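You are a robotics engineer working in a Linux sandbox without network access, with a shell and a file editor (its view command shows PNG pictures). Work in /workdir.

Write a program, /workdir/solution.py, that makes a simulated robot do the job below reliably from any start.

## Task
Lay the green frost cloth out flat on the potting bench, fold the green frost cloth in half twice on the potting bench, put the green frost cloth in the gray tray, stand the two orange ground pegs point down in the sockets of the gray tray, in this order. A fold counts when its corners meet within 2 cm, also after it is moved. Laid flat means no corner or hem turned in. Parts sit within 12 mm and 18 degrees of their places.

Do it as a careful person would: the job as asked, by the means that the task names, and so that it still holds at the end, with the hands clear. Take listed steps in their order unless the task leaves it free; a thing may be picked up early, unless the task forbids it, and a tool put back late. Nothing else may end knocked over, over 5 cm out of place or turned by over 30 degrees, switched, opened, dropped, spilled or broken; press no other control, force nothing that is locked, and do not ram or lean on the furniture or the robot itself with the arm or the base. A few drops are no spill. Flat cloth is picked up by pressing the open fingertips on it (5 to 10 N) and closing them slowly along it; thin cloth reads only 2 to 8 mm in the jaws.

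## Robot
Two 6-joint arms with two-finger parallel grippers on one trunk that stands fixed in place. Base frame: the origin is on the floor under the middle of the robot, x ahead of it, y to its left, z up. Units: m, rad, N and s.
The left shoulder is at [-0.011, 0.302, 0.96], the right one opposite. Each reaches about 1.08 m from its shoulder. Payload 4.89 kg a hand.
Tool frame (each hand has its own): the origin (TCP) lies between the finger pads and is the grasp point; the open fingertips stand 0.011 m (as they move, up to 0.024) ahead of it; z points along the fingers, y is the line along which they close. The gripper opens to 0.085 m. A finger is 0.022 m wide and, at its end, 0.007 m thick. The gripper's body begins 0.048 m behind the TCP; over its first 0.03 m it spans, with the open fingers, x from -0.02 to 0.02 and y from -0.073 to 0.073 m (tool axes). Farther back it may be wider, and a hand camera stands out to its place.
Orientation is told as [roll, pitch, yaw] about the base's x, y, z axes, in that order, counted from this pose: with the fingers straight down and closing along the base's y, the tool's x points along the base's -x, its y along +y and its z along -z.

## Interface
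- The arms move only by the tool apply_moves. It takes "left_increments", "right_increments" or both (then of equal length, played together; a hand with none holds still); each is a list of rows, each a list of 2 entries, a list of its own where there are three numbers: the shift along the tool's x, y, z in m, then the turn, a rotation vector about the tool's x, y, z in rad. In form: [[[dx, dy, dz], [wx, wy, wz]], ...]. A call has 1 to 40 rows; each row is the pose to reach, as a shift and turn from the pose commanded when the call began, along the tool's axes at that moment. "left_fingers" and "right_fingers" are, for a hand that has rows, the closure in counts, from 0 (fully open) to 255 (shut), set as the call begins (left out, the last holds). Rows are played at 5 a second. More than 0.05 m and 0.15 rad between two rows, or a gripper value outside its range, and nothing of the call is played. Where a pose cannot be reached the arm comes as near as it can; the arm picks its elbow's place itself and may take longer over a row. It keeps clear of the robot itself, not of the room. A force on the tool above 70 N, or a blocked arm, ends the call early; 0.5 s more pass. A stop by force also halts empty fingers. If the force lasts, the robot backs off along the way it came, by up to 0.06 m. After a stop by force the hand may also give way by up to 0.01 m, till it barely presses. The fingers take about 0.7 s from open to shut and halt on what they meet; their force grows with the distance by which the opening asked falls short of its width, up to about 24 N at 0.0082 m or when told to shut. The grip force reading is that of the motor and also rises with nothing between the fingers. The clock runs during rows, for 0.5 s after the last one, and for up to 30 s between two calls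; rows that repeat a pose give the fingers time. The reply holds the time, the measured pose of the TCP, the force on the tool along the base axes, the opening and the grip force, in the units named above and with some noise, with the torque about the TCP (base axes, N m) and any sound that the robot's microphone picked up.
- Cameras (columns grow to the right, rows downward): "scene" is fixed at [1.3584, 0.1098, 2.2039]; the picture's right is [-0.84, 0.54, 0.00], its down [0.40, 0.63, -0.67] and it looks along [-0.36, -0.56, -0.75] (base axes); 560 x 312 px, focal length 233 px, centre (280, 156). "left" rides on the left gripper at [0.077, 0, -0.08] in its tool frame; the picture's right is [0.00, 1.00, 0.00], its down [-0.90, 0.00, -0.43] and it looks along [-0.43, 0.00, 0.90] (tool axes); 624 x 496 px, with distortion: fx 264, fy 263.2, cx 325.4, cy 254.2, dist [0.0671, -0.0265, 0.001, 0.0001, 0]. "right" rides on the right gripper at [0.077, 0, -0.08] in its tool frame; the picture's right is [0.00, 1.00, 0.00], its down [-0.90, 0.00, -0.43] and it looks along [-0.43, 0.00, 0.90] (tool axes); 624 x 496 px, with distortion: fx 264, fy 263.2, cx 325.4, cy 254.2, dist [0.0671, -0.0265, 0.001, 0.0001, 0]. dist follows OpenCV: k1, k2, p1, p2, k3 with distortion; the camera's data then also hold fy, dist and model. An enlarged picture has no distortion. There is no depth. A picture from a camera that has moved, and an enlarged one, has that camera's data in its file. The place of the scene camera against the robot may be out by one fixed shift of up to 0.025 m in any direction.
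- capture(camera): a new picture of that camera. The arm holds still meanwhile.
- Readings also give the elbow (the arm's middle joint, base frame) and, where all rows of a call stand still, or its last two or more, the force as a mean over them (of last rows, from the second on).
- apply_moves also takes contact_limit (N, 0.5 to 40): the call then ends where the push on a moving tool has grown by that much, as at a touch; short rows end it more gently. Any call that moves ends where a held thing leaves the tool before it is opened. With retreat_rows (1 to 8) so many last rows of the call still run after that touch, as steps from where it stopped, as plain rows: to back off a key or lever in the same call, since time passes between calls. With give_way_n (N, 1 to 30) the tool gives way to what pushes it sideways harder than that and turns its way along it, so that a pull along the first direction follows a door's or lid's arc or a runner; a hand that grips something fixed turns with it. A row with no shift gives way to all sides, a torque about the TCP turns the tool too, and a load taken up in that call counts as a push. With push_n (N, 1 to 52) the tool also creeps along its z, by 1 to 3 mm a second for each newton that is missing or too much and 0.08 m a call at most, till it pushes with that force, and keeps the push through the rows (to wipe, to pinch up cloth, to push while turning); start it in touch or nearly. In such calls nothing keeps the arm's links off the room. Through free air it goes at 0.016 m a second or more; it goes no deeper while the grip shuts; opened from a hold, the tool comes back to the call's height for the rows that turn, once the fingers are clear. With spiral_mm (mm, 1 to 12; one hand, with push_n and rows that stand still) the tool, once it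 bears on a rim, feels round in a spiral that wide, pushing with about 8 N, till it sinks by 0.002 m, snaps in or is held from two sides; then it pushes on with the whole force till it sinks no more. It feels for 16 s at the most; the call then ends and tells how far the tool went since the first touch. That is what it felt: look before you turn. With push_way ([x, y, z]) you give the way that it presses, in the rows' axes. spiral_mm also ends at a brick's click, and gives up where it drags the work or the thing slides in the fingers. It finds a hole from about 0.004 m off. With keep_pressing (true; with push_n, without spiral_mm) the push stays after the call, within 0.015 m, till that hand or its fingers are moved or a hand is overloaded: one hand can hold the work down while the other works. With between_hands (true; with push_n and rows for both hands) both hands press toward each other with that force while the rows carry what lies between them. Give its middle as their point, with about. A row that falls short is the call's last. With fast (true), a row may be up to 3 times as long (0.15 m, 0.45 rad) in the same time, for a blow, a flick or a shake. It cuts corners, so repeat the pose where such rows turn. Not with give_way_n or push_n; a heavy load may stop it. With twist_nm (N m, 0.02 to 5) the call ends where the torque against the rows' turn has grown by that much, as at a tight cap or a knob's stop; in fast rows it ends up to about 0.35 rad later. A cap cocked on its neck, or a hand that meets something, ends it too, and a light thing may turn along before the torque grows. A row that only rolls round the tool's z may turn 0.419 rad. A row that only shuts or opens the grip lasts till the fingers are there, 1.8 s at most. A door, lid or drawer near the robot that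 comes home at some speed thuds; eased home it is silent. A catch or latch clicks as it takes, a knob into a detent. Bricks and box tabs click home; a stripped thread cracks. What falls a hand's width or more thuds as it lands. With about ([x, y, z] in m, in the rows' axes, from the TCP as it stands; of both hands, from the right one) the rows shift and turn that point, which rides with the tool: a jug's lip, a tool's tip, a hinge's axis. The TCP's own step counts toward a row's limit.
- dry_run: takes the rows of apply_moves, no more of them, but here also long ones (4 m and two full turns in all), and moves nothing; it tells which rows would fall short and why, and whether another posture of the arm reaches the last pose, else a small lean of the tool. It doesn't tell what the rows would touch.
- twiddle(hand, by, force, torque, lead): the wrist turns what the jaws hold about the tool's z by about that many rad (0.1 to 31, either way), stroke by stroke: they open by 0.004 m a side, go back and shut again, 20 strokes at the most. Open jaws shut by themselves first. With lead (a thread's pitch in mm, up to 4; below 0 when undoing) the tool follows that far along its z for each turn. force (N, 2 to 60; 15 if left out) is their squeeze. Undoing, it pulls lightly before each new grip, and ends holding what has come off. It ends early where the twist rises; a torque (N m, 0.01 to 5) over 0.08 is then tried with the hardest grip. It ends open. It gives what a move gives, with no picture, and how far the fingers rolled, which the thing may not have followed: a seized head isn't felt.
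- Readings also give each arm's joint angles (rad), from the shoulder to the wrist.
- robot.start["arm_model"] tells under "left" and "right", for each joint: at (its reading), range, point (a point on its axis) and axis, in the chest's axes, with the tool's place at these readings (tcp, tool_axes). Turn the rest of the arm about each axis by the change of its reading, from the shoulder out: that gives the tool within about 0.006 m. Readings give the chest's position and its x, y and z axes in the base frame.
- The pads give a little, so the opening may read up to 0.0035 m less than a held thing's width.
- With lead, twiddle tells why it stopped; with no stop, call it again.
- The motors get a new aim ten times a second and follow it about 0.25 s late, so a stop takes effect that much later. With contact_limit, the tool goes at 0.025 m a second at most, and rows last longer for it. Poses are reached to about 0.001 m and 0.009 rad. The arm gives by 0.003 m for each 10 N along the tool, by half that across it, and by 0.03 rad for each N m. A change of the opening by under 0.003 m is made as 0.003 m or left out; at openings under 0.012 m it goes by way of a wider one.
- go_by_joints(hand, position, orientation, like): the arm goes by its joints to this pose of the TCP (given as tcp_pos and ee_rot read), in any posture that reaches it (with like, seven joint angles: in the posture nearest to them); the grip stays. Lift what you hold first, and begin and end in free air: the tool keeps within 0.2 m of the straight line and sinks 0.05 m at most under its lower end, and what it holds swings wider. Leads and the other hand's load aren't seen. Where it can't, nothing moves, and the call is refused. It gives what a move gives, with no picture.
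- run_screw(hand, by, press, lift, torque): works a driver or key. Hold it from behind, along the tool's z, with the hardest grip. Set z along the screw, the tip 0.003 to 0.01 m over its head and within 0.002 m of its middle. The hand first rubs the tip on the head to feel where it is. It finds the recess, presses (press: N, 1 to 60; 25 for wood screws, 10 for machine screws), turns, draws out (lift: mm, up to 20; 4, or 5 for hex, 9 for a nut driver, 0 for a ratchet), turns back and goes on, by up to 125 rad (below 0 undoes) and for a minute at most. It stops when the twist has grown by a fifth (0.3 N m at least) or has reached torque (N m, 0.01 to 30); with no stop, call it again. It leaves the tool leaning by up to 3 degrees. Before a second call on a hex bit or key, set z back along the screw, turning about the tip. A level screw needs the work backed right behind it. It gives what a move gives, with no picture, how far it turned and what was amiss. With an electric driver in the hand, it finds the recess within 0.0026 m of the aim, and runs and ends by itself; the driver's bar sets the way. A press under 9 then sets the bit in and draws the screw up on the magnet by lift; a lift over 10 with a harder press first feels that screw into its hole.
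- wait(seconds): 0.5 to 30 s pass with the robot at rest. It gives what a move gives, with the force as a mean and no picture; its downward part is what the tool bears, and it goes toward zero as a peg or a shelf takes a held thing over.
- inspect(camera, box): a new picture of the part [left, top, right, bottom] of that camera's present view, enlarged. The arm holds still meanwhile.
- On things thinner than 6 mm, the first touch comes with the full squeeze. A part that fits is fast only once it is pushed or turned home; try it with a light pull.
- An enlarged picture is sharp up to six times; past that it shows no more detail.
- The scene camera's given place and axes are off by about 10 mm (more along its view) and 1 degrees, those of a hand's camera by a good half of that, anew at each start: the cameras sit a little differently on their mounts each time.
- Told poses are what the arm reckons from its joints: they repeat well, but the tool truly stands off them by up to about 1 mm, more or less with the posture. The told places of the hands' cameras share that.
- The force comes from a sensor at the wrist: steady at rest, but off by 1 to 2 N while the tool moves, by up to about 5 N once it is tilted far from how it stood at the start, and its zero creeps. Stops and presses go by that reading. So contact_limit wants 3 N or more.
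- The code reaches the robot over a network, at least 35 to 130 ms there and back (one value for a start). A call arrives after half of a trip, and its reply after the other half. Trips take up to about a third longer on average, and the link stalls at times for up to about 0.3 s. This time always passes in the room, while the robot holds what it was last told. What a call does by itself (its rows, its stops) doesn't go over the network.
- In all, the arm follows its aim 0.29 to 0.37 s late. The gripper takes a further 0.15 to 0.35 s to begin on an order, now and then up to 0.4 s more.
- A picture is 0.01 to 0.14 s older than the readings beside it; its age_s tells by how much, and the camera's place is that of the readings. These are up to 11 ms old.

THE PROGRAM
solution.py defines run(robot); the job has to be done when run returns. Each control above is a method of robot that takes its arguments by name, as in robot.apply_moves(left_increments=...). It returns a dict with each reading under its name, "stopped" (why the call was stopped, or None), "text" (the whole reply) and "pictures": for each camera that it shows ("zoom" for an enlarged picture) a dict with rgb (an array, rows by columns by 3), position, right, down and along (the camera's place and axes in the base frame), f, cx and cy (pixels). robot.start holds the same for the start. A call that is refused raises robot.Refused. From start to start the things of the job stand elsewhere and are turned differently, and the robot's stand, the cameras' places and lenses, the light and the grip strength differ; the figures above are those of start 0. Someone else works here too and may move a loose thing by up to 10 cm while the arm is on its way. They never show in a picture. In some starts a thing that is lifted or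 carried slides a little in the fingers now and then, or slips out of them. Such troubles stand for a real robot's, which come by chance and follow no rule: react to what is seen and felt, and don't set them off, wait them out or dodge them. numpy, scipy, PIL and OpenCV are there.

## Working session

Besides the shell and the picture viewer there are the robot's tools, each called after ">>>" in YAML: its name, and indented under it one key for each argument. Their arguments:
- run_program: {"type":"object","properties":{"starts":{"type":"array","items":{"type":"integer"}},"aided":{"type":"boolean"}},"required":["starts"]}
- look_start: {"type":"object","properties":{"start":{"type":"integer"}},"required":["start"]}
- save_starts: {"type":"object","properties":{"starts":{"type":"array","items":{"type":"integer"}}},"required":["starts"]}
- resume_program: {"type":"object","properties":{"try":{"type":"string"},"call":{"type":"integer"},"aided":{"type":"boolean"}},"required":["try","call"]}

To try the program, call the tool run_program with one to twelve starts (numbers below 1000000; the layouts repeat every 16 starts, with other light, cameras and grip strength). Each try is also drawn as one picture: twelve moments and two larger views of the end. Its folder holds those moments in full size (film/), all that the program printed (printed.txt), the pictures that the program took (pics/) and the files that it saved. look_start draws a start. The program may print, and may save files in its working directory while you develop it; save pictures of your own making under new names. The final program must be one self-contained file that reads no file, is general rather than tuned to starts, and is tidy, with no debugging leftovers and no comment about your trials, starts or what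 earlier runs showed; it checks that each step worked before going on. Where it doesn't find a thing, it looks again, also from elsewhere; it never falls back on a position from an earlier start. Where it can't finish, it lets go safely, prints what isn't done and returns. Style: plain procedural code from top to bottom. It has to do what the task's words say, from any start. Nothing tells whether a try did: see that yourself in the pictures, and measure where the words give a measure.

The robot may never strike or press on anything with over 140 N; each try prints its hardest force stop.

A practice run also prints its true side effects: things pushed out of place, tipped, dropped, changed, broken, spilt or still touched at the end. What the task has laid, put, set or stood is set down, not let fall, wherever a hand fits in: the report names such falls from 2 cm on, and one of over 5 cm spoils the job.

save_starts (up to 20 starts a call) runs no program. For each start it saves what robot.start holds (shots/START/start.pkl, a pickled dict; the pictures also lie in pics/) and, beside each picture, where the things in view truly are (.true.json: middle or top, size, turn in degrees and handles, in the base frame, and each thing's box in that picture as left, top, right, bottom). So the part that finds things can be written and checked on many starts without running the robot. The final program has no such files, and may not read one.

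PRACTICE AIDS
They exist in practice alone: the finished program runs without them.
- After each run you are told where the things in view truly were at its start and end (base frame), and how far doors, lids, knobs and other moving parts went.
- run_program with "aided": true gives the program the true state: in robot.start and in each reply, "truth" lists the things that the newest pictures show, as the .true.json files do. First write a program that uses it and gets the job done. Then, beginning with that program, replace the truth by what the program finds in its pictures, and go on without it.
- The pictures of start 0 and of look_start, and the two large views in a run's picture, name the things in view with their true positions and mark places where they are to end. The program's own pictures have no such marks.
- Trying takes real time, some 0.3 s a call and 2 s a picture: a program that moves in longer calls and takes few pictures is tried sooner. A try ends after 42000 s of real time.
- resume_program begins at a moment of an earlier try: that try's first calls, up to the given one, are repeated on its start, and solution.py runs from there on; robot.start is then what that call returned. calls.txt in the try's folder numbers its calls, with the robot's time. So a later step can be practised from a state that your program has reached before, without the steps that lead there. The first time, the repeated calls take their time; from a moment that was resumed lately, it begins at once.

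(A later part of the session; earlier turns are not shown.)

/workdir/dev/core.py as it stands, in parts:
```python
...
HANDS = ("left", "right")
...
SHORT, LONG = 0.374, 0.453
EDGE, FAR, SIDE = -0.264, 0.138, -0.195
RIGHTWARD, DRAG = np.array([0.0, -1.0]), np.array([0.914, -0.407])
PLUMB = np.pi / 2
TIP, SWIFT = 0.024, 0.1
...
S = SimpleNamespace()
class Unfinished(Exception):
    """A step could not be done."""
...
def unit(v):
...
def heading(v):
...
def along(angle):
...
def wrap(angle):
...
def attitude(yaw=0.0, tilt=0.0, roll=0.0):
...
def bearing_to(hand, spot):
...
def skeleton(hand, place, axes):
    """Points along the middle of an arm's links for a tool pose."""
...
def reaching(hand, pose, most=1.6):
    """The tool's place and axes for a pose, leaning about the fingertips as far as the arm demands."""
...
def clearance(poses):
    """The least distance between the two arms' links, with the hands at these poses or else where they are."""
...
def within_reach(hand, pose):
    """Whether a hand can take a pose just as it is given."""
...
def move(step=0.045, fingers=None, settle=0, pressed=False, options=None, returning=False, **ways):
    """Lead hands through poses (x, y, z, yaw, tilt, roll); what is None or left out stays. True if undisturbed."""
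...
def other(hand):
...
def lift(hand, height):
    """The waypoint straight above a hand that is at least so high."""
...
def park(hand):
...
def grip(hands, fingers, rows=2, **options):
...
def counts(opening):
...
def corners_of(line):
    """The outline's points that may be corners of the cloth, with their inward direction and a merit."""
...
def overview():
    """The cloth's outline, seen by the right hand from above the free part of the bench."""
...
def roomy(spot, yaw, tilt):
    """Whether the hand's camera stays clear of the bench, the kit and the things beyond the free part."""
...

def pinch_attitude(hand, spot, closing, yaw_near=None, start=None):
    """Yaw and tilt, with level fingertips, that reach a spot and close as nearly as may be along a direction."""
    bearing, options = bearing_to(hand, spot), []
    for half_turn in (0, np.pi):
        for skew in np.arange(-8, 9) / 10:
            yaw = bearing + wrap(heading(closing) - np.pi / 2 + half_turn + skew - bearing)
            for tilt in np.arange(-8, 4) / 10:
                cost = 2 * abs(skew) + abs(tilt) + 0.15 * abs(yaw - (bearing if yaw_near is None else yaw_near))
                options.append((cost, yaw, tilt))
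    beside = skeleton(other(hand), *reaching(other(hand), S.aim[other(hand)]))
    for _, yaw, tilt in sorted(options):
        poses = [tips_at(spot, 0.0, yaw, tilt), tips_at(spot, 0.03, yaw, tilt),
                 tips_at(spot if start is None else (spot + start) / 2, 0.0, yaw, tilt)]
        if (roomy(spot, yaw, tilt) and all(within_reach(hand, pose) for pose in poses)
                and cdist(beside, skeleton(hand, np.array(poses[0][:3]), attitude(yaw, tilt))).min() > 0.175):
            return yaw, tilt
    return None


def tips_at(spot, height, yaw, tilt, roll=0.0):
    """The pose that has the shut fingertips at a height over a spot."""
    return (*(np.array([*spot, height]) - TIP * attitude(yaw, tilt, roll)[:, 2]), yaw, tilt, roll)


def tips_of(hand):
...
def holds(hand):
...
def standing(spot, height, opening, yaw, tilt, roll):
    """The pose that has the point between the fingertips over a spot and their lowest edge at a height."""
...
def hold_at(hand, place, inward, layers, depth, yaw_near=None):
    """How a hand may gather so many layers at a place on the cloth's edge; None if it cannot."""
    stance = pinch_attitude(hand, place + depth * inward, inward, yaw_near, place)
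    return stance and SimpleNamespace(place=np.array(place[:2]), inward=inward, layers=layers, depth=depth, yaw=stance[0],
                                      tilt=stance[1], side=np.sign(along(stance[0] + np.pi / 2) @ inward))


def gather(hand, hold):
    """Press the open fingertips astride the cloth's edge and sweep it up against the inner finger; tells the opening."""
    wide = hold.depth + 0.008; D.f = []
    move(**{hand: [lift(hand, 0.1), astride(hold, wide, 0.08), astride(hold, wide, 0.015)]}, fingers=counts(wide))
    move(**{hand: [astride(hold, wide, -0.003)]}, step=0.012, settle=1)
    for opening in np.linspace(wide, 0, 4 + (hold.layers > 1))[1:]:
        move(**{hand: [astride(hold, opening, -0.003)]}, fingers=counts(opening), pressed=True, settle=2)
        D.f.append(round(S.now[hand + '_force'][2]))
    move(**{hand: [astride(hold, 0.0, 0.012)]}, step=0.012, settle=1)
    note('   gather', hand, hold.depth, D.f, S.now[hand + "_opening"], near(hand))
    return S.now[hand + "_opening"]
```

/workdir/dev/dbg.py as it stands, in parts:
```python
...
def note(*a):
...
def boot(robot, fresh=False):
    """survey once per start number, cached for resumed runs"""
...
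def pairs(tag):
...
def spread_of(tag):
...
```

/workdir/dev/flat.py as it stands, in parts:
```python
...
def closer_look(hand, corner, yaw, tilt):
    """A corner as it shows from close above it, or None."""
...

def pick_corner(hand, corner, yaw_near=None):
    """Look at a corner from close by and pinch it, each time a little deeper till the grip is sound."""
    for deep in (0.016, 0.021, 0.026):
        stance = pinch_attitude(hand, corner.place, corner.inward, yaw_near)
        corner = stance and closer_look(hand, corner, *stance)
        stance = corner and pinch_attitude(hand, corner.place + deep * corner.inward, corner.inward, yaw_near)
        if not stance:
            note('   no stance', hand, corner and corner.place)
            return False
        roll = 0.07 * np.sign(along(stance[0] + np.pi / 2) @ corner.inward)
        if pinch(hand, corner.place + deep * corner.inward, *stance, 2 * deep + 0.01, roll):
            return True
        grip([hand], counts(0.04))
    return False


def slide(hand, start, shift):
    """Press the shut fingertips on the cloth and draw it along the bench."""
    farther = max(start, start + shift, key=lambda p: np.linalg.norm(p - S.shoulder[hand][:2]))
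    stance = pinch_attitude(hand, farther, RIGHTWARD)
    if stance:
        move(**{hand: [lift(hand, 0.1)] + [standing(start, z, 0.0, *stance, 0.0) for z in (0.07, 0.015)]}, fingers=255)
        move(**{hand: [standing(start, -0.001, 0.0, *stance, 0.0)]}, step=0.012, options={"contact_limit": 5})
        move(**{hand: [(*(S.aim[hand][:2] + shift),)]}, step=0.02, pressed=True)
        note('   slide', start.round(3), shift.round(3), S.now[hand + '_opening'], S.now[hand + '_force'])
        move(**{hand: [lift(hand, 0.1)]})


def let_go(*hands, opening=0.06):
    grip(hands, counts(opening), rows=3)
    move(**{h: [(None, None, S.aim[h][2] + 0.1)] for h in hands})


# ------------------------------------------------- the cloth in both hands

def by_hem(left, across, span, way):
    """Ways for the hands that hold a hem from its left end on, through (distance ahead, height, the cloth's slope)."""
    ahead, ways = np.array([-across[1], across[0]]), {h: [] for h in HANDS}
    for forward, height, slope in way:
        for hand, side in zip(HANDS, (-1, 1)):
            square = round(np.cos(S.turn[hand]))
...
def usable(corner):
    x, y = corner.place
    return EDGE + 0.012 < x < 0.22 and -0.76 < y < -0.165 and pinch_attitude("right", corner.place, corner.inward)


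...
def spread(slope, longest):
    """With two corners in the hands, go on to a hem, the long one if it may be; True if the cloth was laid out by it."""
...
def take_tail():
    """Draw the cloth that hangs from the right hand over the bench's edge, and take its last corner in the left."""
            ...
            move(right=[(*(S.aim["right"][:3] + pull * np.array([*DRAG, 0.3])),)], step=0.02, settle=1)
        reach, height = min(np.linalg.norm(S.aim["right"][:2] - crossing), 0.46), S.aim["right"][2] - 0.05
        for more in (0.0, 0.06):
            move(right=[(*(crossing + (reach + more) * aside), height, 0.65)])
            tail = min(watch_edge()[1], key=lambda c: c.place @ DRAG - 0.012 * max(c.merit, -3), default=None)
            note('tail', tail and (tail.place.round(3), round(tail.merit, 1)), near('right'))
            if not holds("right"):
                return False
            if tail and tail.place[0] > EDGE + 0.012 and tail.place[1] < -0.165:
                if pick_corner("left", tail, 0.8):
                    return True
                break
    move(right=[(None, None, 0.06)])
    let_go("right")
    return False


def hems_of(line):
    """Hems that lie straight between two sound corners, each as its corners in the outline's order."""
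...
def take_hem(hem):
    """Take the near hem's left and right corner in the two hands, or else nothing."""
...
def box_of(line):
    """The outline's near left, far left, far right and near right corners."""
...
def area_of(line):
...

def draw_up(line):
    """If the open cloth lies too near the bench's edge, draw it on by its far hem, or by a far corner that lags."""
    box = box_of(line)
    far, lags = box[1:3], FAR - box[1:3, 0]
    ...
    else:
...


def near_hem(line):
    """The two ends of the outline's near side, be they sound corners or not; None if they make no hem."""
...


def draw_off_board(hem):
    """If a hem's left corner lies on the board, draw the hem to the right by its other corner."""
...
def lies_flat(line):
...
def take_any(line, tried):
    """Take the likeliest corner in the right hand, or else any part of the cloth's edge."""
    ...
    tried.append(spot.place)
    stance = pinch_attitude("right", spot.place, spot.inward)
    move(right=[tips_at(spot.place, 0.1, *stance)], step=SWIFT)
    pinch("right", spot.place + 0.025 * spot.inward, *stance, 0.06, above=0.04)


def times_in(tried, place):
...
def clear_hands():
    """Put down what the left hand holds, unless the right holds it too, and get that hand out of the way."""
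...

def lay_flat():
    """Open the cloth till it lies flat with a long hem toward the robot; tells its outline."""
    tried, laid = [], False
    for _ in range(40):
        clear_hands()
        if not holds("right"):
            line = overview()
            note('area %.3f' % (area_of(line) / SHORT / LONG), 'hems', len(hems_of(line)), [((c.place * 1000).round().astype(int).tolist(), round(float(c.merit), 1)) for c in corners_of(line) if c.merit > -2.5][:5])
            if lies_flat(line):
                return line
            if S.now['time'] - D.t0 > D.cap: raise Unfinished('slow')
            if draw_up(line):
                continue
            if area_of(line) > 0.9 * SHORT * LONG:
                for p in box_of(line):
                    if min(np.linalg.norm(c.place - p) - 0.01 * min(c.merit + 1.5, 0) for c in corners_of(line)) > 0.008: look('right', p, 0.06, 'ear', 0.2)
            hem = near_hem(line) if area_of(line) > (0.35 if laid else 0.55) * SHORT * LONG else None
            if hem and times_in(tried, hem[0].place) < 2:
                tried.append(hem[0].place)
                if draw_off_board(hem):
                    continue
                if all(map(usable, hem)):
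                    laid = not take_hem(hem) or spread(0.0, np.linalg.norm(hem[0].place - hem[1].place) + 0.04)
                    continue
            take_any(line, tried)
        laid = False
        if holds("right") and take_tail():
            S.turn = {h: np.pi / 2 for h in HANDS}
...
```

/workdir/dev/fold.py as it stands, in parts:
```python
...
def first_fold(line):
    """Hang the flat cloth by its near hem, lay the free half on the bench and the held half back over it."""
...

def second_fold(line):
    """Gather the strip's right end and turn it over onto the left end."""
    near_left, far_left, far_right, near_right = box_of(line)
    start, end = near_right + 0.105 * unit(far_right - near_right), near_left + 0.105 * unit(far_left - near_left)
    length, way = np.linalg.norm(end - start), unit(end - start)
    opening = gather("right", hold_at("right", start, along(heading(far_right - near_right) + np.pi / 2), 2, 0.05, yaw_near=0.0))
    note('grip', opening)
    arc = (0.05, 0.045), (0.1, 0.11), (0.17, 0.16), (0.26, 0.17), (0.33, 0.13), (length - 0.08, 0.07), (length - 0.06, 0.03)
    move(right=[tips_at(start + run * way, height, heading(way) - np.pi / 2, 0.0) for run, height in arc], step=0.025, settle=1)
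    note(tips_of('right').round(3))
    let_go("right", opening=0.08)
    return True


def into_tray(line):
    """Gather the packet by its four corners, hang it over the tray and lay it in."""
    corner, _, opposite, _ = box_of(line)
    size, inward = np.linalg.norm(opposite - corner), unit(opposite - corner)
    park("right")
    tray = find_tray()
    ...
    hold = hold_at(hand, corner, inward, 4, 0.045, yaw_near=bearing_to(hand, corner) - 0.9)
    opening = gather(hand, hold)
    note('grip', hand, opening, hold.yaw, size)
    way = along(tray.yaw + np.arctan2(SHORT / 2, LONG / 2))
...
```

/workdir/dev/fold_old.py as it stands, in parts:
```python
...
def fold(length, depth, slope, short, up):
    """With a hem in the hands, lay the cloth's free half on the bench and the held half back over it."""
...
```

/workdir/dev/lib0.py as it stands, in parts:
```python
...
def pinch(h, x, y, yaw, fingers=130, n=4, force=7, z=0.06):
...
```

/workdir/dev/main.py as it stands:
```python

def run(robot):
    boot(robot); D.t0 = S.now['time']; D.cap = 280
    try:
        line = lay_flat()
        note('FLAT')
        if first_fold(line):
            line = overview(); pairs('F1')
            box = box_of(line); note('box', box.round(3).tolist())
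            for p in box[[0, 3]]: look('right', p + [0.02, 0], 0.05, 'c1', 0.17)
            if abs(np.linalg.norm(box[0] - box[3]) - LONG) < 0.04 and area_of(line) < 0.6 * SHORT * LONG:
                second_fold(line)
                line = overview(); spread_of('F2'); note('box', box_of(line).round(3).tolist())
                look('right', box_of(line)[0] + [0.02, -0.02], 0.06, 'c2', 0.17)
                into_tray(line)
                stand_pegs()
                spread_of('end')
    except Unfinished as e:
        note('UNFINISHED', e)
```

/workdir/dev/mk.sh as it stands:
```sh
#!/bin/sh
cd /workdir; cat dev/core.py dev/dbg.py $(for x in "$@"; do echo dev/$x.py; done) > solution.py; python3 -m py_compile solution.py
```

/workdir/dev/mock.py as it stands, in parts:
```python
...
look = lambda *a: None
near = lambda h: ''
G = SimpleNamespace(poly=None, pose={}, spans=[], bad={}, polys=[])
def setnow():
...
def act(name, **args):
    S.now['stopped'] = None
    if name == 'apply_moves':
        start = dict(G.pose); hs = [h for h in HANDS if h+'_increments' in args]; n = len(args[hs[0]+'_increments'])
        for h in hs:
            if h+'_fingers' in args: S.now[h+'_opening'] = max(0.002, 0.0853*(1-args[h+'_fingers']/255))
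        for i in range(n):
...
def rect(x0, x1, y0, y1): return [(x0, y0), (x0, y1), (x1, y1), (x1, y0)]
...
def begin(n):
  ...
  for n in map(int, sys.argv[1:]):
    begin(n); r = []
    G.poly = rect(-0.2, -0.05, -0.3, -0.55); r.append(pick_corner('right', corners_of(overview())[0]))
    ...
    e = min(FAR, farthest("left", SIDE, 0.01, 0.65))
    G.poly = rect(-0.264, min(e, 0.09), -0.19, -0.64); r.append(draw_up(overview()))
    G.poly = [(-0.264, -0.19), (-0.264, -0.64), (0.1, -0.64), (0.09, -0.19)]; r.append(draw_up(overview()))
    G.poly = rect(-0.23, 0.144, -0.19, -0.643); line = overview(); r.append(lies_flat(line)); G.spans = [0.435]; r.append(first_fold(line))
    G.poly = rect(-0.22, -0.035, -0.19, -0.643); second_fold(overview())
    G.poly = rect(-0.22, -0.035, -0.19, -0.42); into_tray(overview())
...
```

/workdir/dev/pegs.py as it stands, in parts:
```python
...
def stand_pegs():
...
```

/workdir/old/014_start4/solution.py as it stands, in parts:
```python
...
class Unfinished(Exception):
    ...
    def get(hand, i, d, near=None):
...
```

```bash
cd /workdir; python3 - <<'E'
import re
s=open('dev/core.py').read()
a=s.index('def pinch_attitude('); b=s.index('def tips_at(')
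s=s[:a]+'''def pinch_attitude(hand, spots, closing, yaw_near=None):
    """Yaw and tilt, with level fingertips, that reach some spots and close as nearly as may be along a direction."""
    bearing, options = bearing_to(hand, spots[0]), []
    for half_turn in (0, np.pi):
        for skew in np.arange(-8, 9) / 10:
            yaw = bearing + wrap(heading(closing) - np.pi / 2 + half_turn + skew - bearing)
            for tilt in np.arange(-8, 4) / 10:
                cost = 2 * abs(skew) + abs(tilt) + 0.15 * abs(yaw - (bearing if yaw_near is None else yaw_near))
                options.append((cost, yaw, tilt))
    beside = skeleton(other(hand), *reaching(other(hand), S.aim[other(hand)]))
    for _, yaw, tilt in sorted(options):
        poses = [tips_at(spot, z, yaw, tilt) for spot in spots for z in (0.0, 0.03)]
        if (roomy(spots[0], yaw, tilt) and all(within_reach(hand, pose) for pose in poses)
                and cdist(beside, skeleton(hand, np.array(poses[0][:3]), attitude(yaw, tilt))).min() > 0.175):
            return yaw, tilt
    return None


'''+s[b:]
s=s.replace("pinch_attitude(hand, place + depth * inward, inward, yaw_near, place)","pinch_attitude(hand, [place + share * depth * inward for share in (0.45, 1.0)], inward, yaw_near)")
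open('dev/core.py','w').write(s)

s=open('dev/flat.py').read()
a=s.index('def pick_corner('); b=s.index('def let_go(')
s=s[:a]+'''def pick_corner(hand, corner, yaw_near=None):
    """Look at a corner from close by and gather it. A thin grip may hold the mere tip, so it is taken anew once."""
    raised = False
    for depth in (0.04, 0.046, 0.052, 0.046):
        hold = hold_at(hand, corner.place, corner.inward, 1, depth, yaw_near)
        corner = hold and closer_look(hand, corner, hold.yaw, hold.tilt)
        hold = corner and hold_at(hand, corner.place, corner.inward, 1, depth, yaw_near)
        if not hold:
            note('   no stance', hand, corner and corner.place)
            return False
        opening = gather(hand, hold)
        if opening > (0.00135 if raised else 0.00175):
            return True
        raised = opening > 0.0008
        grip([hand], counts(0.04))
    return False


def slide(hand, start, shift):
    """Press the shut fingertips on the cloth and draw it along the bench."""
    stance = pinch_attitude(hand, [start + shift, start], RIGHTWARD)
    if stance:
        move(**{hand: [lift(hand, 0.1)] + [standing(start, z, 0.0, *stance, 0.0) for z in (0.07, 0.015)]}, fingers=255)
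        move(**{hand: [standing(start, -0.004, 0.0, *stance, 0.0)]}, step=0.012, options={"contact_limit": 4})
        move(**{hand: [(None, None, S.aim[hand][2] - 0.002), (*(S.aim[hand][:2] + shift),)]}, step=0.02, settle=1)
        note('   slide', start.round(3), shift.round(3), S.now[hand + '_force'])
        move(**{hand: [lift(hand, 0.1)]})


def turn_out(corner):
    """Stroke outward with one slanting fingertip just above the cloth, which opens a corner that lies turned in."""
    hold = hold_at("right", corner.place, corner.inward, 1, 0.04)

    def stroke(run, height):
        return standing(corner.place + run * corner.inward, height, 0.045, hold.yaw, hold.tilt, -0.45 * hold.side)

    move(right=[lift("right", 0.1), stroke(0.035, 0.07), stroke(0.035, 0.012)], fingers=counts(0.045))
    move(right=[stroke(0.035, -0.004)], step=0.012, options={"contact_limit": 4})
    level = S.aim["right"][2] - stroke(0.035, 0.0)[2] + 0.0025
    move(right=[stroke(0.035, level), stroke(-0.04, level), stroke(-0.045, 0.03), stroke(-0.02, 0.08)], step=0.012)
    note('   turn out', corner.place.round(3), round(level, 4))


'''+s[b:]
s=s.replace("""and pinch_attitude("right", corner.place, corner.inward)""","""and hold_at("right", corner.place, corner.inward, 1, 0.04)""")
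s=s.replace("tail.place[1] < -0.165:","-0.335 < tail.place[1] < -0.165:")
a=s.index('def draw_up('); b=s.index('def near_hem(')
s=s[:a]+'''def blunt_corners(line):
    """The middles of the open cloth's corners that are not sound."""
    sound, blunt = [c.place for c in corners_of(line) if c.merit > -1.5], []
    for inward in map(unit, ([-1, 1], [-1, -1], [1, -1], [1, 1])):
        place = line[line @ inward < (line @ inward).min() + 0.004].mean(0)
        if all(np.linalg.norm(place - corner) > 0.03 for corner in sound):
            blunt.append(SimpleNamespace(place=place, inward=inward))
    return blunt


def tidy_up(line, stroked):
    """If the cloth lies open by a long hem, turn out a corner or draw it away from the bench's edge; True if so."""
    box = box_of(line)
    far, lags = box[1:3], FAR - box[1:3, 0]
    if not (LONG - 0.06 < far[0, 1] - far[1, 1] < LONG + 0.02 and area_of(line) > -0.85 * area_of(box)):
        return False
    overhangs = line[:, 0].min() < EDGE + 0.014
    ears = [c for c in blunt_corners(line) if not times_in(stroked, c.place) and usable(c)]
    aside = np.clip(SIDE + 0.005 - LONG / 2 - far[:, 1].mean(), -0.03, 0.03)
    if ears and len(stroked) < 5 and (overhangs or area_of(line) > 0.92 * SHORT * LONG):
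        stroked.append(ears[0].place)
        look('right', ears[0].place, 0.06, 'ear', 0.2)
        turn_out(ears[0])
        look('right', ears[0].place, 0.06, 'earout', 0.2)
    elif overhangs and lags.min() > 0.03:
        middle = line[np.argmin(np.linalg.norm(line - far.mean(0), axis=1))]
        slide("right", middle - [0.03, 0.0], np.array([lags.min() - 0.01, aside]))
    elif overhangs and lags.max() > 0.004:
        side = lags.argmax()
        slide("right", far[side] + [-0.025, 0.025 if side else -0.025], np.array([min(lags[side] + 0.012, 0.06), aside / 2]))
    else:
        return False
    return True


'''+s[b:]
s=s.replace("""    stance = pinch_attitude("right", spot.place, spot.inward)
    move(right=[tips_at(spot.place, 0.1, *stance)], step=SWIFT)
    pinch("right", spot.place + 0.025 * spot.inward, *stance, 0.06, above=0.04)
""","""    gather("right", hold_at("right", spot.place, spot.inward, 1, 0.04))
""")
a=s.index('def lay_flat(')
s=s[:a]+'''def lay_flat():
    """Open the cloth till it lies flat with a long hem toward the robot; tells its outline."""
    tried, stroked, laid, passes = [], [], False, 0
    for _ in range(60):
        clear_hands()
        if not holds("right"):
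            line = overview()
            note('area %.3f' % (area_of(line) / SHORT / LONG), 'hems', len(hems_of(line)), [((c.place * 1000).round().astype(int).tolist(), round(float(c.merit), 1)) for c in corners_of(line) if c.merit > -2.5][:5])
            if lies_flat(line):
                return line
            if S.now['time'] - D.t0 > D.cap: raise Unfinished('slow')
            if tidy_up(line, stroked):
                continue
            hem = near_hem(line) if area_of(line) > (0.35 if laid else 0.55) * SHORT * LONG else None
            stroked, passes = [], passes + 1
            if hem and passes < 6 and draw_off_board(hem):
                continue
            if hem and passes < 6 and all(map(usable, hem)):
                laid = not take_hem(hem) or spread(0.0, np.linalg.norm(hem[0].place - hem[1].place) + 0.04)
                continue
            take_any(line, tried)
        laid, passes = False, 0
        if holds("right") and take_tail():
            S.turn = {h: np.pi / 2 for h in HANDS}
            laid = spread(PLUMB, 0.6)
    raise Unfinished("the cloth does not lie flat")
'''
open('dev/flat.py','w').write(s)

s=open('dev/fold.py').read()
a=s.index('def second_fold('); b=s.index('def into_tray(')
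s=s[:a]+'''def second_fold(line):
    """Gather the strip's right end and turn it over onto the left end."""
    for depth in (0.056, 0.06, 0.066):
        near_left, far_left, far_right, near_right = box_of(line)
        start, end = near_right + 0.105 * unit(far_right - near_right), near_left + 0.105 * unit(far_left - near_left)
        hold = hold_at("right", start, along(heading(far_right - near_right) + np.pi / 2), 2, depth, yaw_near=0.0)
        if gather("right", hold) > 0.005 or depth > 0.065:
            break
        let_go("right")
        line = overview()
    length, way = np.linalg.norm(end - start) - depth, unit(end - start)
    arc = (0.056, 0.045), (0.1, 0.11), (0.17, 0.16), (0.26, 0.17), (0.33, 0.13), (length - 0.028, 0.07), (length - 0.008, 0.03)
    move(right=[tips_at(start + run * way, height, heading(way) - np.pi / 2, 0.0) for run, height in arc], step=0.025, settle=1)
    note(tips_of('right').round(3), S.now['right_opening'])
    let_go("right", opening=0.08)
    return True


'''+s[b:]
s=s.replace("""    opening = gather(hand, hold)
    note('grip', hand, opening, hold.yaw, size)""","""    gather(hand, hold)
    note('grip', hand, hold.yaw, size)""")
open('dev/fold.py','w').write(s)
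open('dev/main.py','w').write('''

def run(robot):
    boot(robot); D.t0 = S.now['time']; D.cap = 330
    try:
        for _ in range(2):
            line = lay_flat()
            note('FLAT')
            if first_fold(line):
                break
        line = overview(); pairs('F1')
        box = box_of(line); note('box', box.round(3).tolist(), 'area %.3f' % (area_of(line) / SHORT / LONG))
        for p in box[[0, 3]]: look('right', p + [0.02, 0], 0.05, 'c1', 0.17)
        if abs(np.linalg.norm(box[0] - box[3]) - LONG) < 0.04 and area_of(line) < 0.6 * SHORT * LONG:
            second_fold(line)
            line = overview(); spread_of('F2'); note('box', box_of(line).round(3).tolist(), 'area %.3f' % (area_of(line) / SHORT / LONG))
            look('right', box_of(line)[0] + [0.02, -0.02], 0.06, 'c2', 0.17)
            look('right', line.mean(0), 0.16, 'p2', 0.33)
            into_tray(line)
    except Unfinished as e:
        note('UNFINISHED', e)
    try:
        stand_pegs(); note('PEGS OK')
        spread_of('end')
    except Unfinished as e:
        note('UNFINISHED', e)
''')
s=open('dev/mock.py').read()
s=s.replace("draw_up(overview())","tidy_up(overview(), [])").replace("S.now['stopped'] = None\n","S.now['stopped'] = None; S.now['text'] = ''\n").replace("G = Simple","D = SimpleNamespace()\nG = Simple")
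s=s.replace("    G.poly = rect(-0.23, 0.144, -0.19, -0.643); line","    for p, i in (((0.125, -0.205), (-1, -1)), ((0.125, -0.63), (-1, 1)), ((-0.22, -0.205), (1, -1)), ((-0.22, -0.63), (1, 1))):\n        c = SimpleNamespace(place=np.array(p), inward=unit(i)); r.append(bool(usable(c)) and turn_out(c))\n    G.poly = rect(-0.23, 0.144, -0.19, -0.643); line")
s=s.replace("max(0.002, 0.0853*","max(0.006 if D.__dict__.get('thick') else 0.002, 0.0853*").replace("    G.poly = rect(-0.22, -0.035, -0.19, -0.643); second","    D.thick = 1; G.poly = rect(-0.22, -0.035, -0.19, -0.643); second").replace("begin(n); r = []","begin(n); r = []; D.thick = 0")
open('dev/mock.py','w').write(s)
E
dev/mk.sh flat fold pegs main; (python3 dev/mock.py 0 1 9 > /tmp/a.txt 2>&1 &  python3 dev/mock.py 5 11 10 > /tmp/b.txt 2>&1; wait); cat /tmp/a.txt /tmp/b.txt | cut -c1-220
```

```text
0 t 423 [True, True, True, np.float64(-0.05), {'left': 0.0, 'right': 0.0}, True, True, None, None, None, None, np.True_, True]
     bottle right turn_out 0.006 [[-0.45, 0.67, 0.36], [0.15, -0.66, 0.06]]
1 t 425 [True, True, True, np.float64(-0.11), {'left': 0.0, 'right': 0.0}, True, True, None, None, None, None, np.True_, True]
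     arms closer_look<pick_corner 0.035 [[-0.25, -0.22, 0.12], [-0.19, -0.61, 0.04]]
     arms gather<pick_corner 0.035 [[-0.25, -0.22, 0.12], [-0.19, -0.61, 0.04]]
     arms clear_hands 0.004 [[-0.18, -0.24, 0.42], [-0.15, -0.8, 0.36]]
9 t 423 [True, True, True, np.float64(-0.09), {'left': 0.0, 'right': 0.0}, True, True, None, None, None, None, np.True_, True]
5 t 424 [True, True, True, np.float64(-0.0), {'left': 0.0, 'right': 0.0}, True, True, None, None, None, None, np.True_, True]
     strain right turn_out 0.01 [[-0.45, 0.64, 0.36], [0.14, -0.18, 0.06]]
11 t 415 [True, True, True, 0.06, {'left': 0.0, 'right': 0.0}, True, True, None, None, None, None, np.True_, True]
10 t 416 [True, True, True, 0.06, {'left': 0.0, 'right': 0.0}, True, True, None, None, None, None, np.True_, True]
```

```bash
cd /workdir; cat > dev/t8.py <<'E'
import sys; sys.argv=sys.argv[:1]
exec(open('/workdir/dev/mock.py').read().split("if __name__")[0])
begin(1); D.thick=0
for poly in (rect(-0.22, 0.1, -0.19, -0.64), rect(-0.23, 0.144, -0.19, -0.643), rect(-0.22, 0.1, -0.21, -0.58), rect(-0.2, 0.1, -0.2, -0.65), rect(-0.245, 0.1, -0.2, -0.65)):
    G.bad={}; G.poly=poly; park('left'); r=take_hem(near_hem(overview())); print(r, S.aim['right'].round(2), S.aim['left'].round(2), round(clearance({}),3), [v[0] for v in G.bad.values()])
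    a=S.aim['right'].copy(); L=(-0.25,-0.22,0.12,*S.aim['left'][3:])
    print('   ', [round(clearance({'left':L,'right':a+d}),3) for d in np.array([[0]*6,[0,-0.02,0,0,0,0],[0.02,0,0,0,0,0],[-0.02,-0.02,0,0,0,0],[0,0,0,0,-0.2,0],[0,0,0,0,0.2,0],[0,0,0,0,0,0.2],[0,0,0,0,0,-0.2]])])
    let_go(*HANDS)
E
python3 dev/t8.py
```

```text
True [-0.19 -0.61  0.04 -0.79  0.    0.16] [-0.2  -0.22  0.04  0.79  0.3  -0.16] 0.185 [0.035, 0.035]
    [np.float64(0.159), np.float64(0.165), np.float64(0.164), np.float64(0.157), np.float64(0.171), np.float64(0.153), np.float64(0.162), np.float64(0.158)]
True [-0.2  -0.62  0.04 -0.79  0.    0.16] [-0.21 -0.22  0.04  0.79  0.2  -0.16] 0.2 [0.062, 0.016, 0.016]
    [np.float64(0.172), np.float64(0.181), np.float64(0.181), np.float64(0.172), np.float64(0.19), np.float64(0.165), np.float64(0.177), np.float64(0.175)]
True [-0.19 -0.55  0.04 -0.79  0.    0.16] [-0.2  -0.24  0.04  0.39  0.2  -0.16] 0.195 [0.055, 0.026, 0.026]
    [np.float64(0.181), np.float64(0.185), np.float64(0.191), np.float64(0.172), np.float64(0.196), np.float64(0.184), np.float64(0.177), np.float64(0.189)]
True [-0.17 -0.62  0.04 -0.79  0.    0.16] [-0.18 -0.23  0.04  0.59  0.3  -0.16] 0.199 [0.015, 0.02, 0.02]
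    [np.float64(0.181), np.float64(0.187), np.float64(0.184), np.float64(0.183), np.float64(0.191), np.float64(0.176), np.float64(0.188), np.float64(0.177)]
True [-0.22 -0.62  0.04 -0.79  0.    0.16] [-0.22 -0.23  0.04  0.79  0.1  -0.16] 0.207 [0.035, 0.006, 0.006]
    [np.float64(0.186), np.float64(0.196), np.float64(0.195), np.float64(0.187), np.float64(0.207), np.float64(0.179), np.float64(0.192), np.float64(0.189)]
```

```bash
cd /workdir; python3 - <<'E'
s=open('dev/flat.py').read()
s=s.replace("""        return False
    if not pick_corner("left", left, 0.8):""","""        return False
    if clearance({"left": (*left.place, 0.12, 0.8, 0.3, 0.0)}) < 0.21:
        move(right=[tips_at(tips_of("right")[:2], 0.02, S.aim["right"][3], -0.55)])
    if not pick_corner("left", left, 0.8):""")
open('dev/flat.py','w').write(s)
s=open('dev/core.py').read()
s=s.replace("""        poses = [tips_at(spot, z, yaw, tilt) for spot in spots for z in (0.0, 0.03)]
        if (roomy(spots[0], yaw, tilt) and all(within_reach(hand, pose) for pose in poses)
                and cdist(beside, skeleton(hand, np.array(poses[0][:3]), attitude(yaw, tilt))).min() > 0.175):
""","""        if (roomy(spots[0], yaw, tilt)
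                and all(within_reach(hand, tips_at(spot, z, yaw, tilt)) for spot in spots for z in (0.0, 0.03))
                and all(clearance({hand: tips_at(spots[0], z, yaw, tilt)}) > 0.175 for z in (0.0, 0.1))):
""")
s=s.replace("""    beside = skeleton(other(hand), *reaching(other(hand), S.aim[other(hand)]))
""","")
open('dev/core.py','w').write(s)
s=open('dev/t8.py').read()
s=s.replace("[v[0] for v in G.bad.values()])","[(k[1][:8], *v) for k, v in G.bad.items()])").replace("    print('   ', [round","    0 and print('   ', [round").replace("G.bad={}; G.poly=poly; park('left');","G.poly=poly; park('left'); G.bad={};")
open('dev/t8.py','w').write(s)
E
time python3 dev/t8.py
```

```text
True [-0.18 -0.62  0.04 -0.79 -0.55  0.  ] [-0.2  -0.22  0.04  0.79  0.3  -0.16] 0.195 [('closer_l', 0.005, [[-0.25, -0.22, 0.12], [-0.18, -0.62, 0.04]]), ('gather<p', 0.005, [[-0.25, -0.22, 0.12], [-0.18, -0.62, 0.04]])]
True [-0.19 -0.62  0.04 -0.79 -0.55  0.  ] [-0.21 -0.22  0.04  0.79  0.2  -0.16] 0.214 []
True [-0.18 -0.56  0.04 -0.79 -0.55  0.  ] [-0.2  -0.24  0.04  0.59  0.2  -0.16] 0.198 []
True [-0.16 -0.63  0.04 -0.79 -0.55  0.  ] [-0.18 -0.23  0.04  0.59  0.3  -0.16] 0.205 []
True [-0.21 -0.63  0.04 -0.79 -0.55  0.  ] [-0.22 -0.23  0.04  0.79  0.1  -0.16] 0.214 []
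real	0m12.339s
user	0m10.718s
sys	0m0.121s
```

```bash
cd /workdir; dev/mk.sh flat fold pegs main
```

```text
(no output)
```

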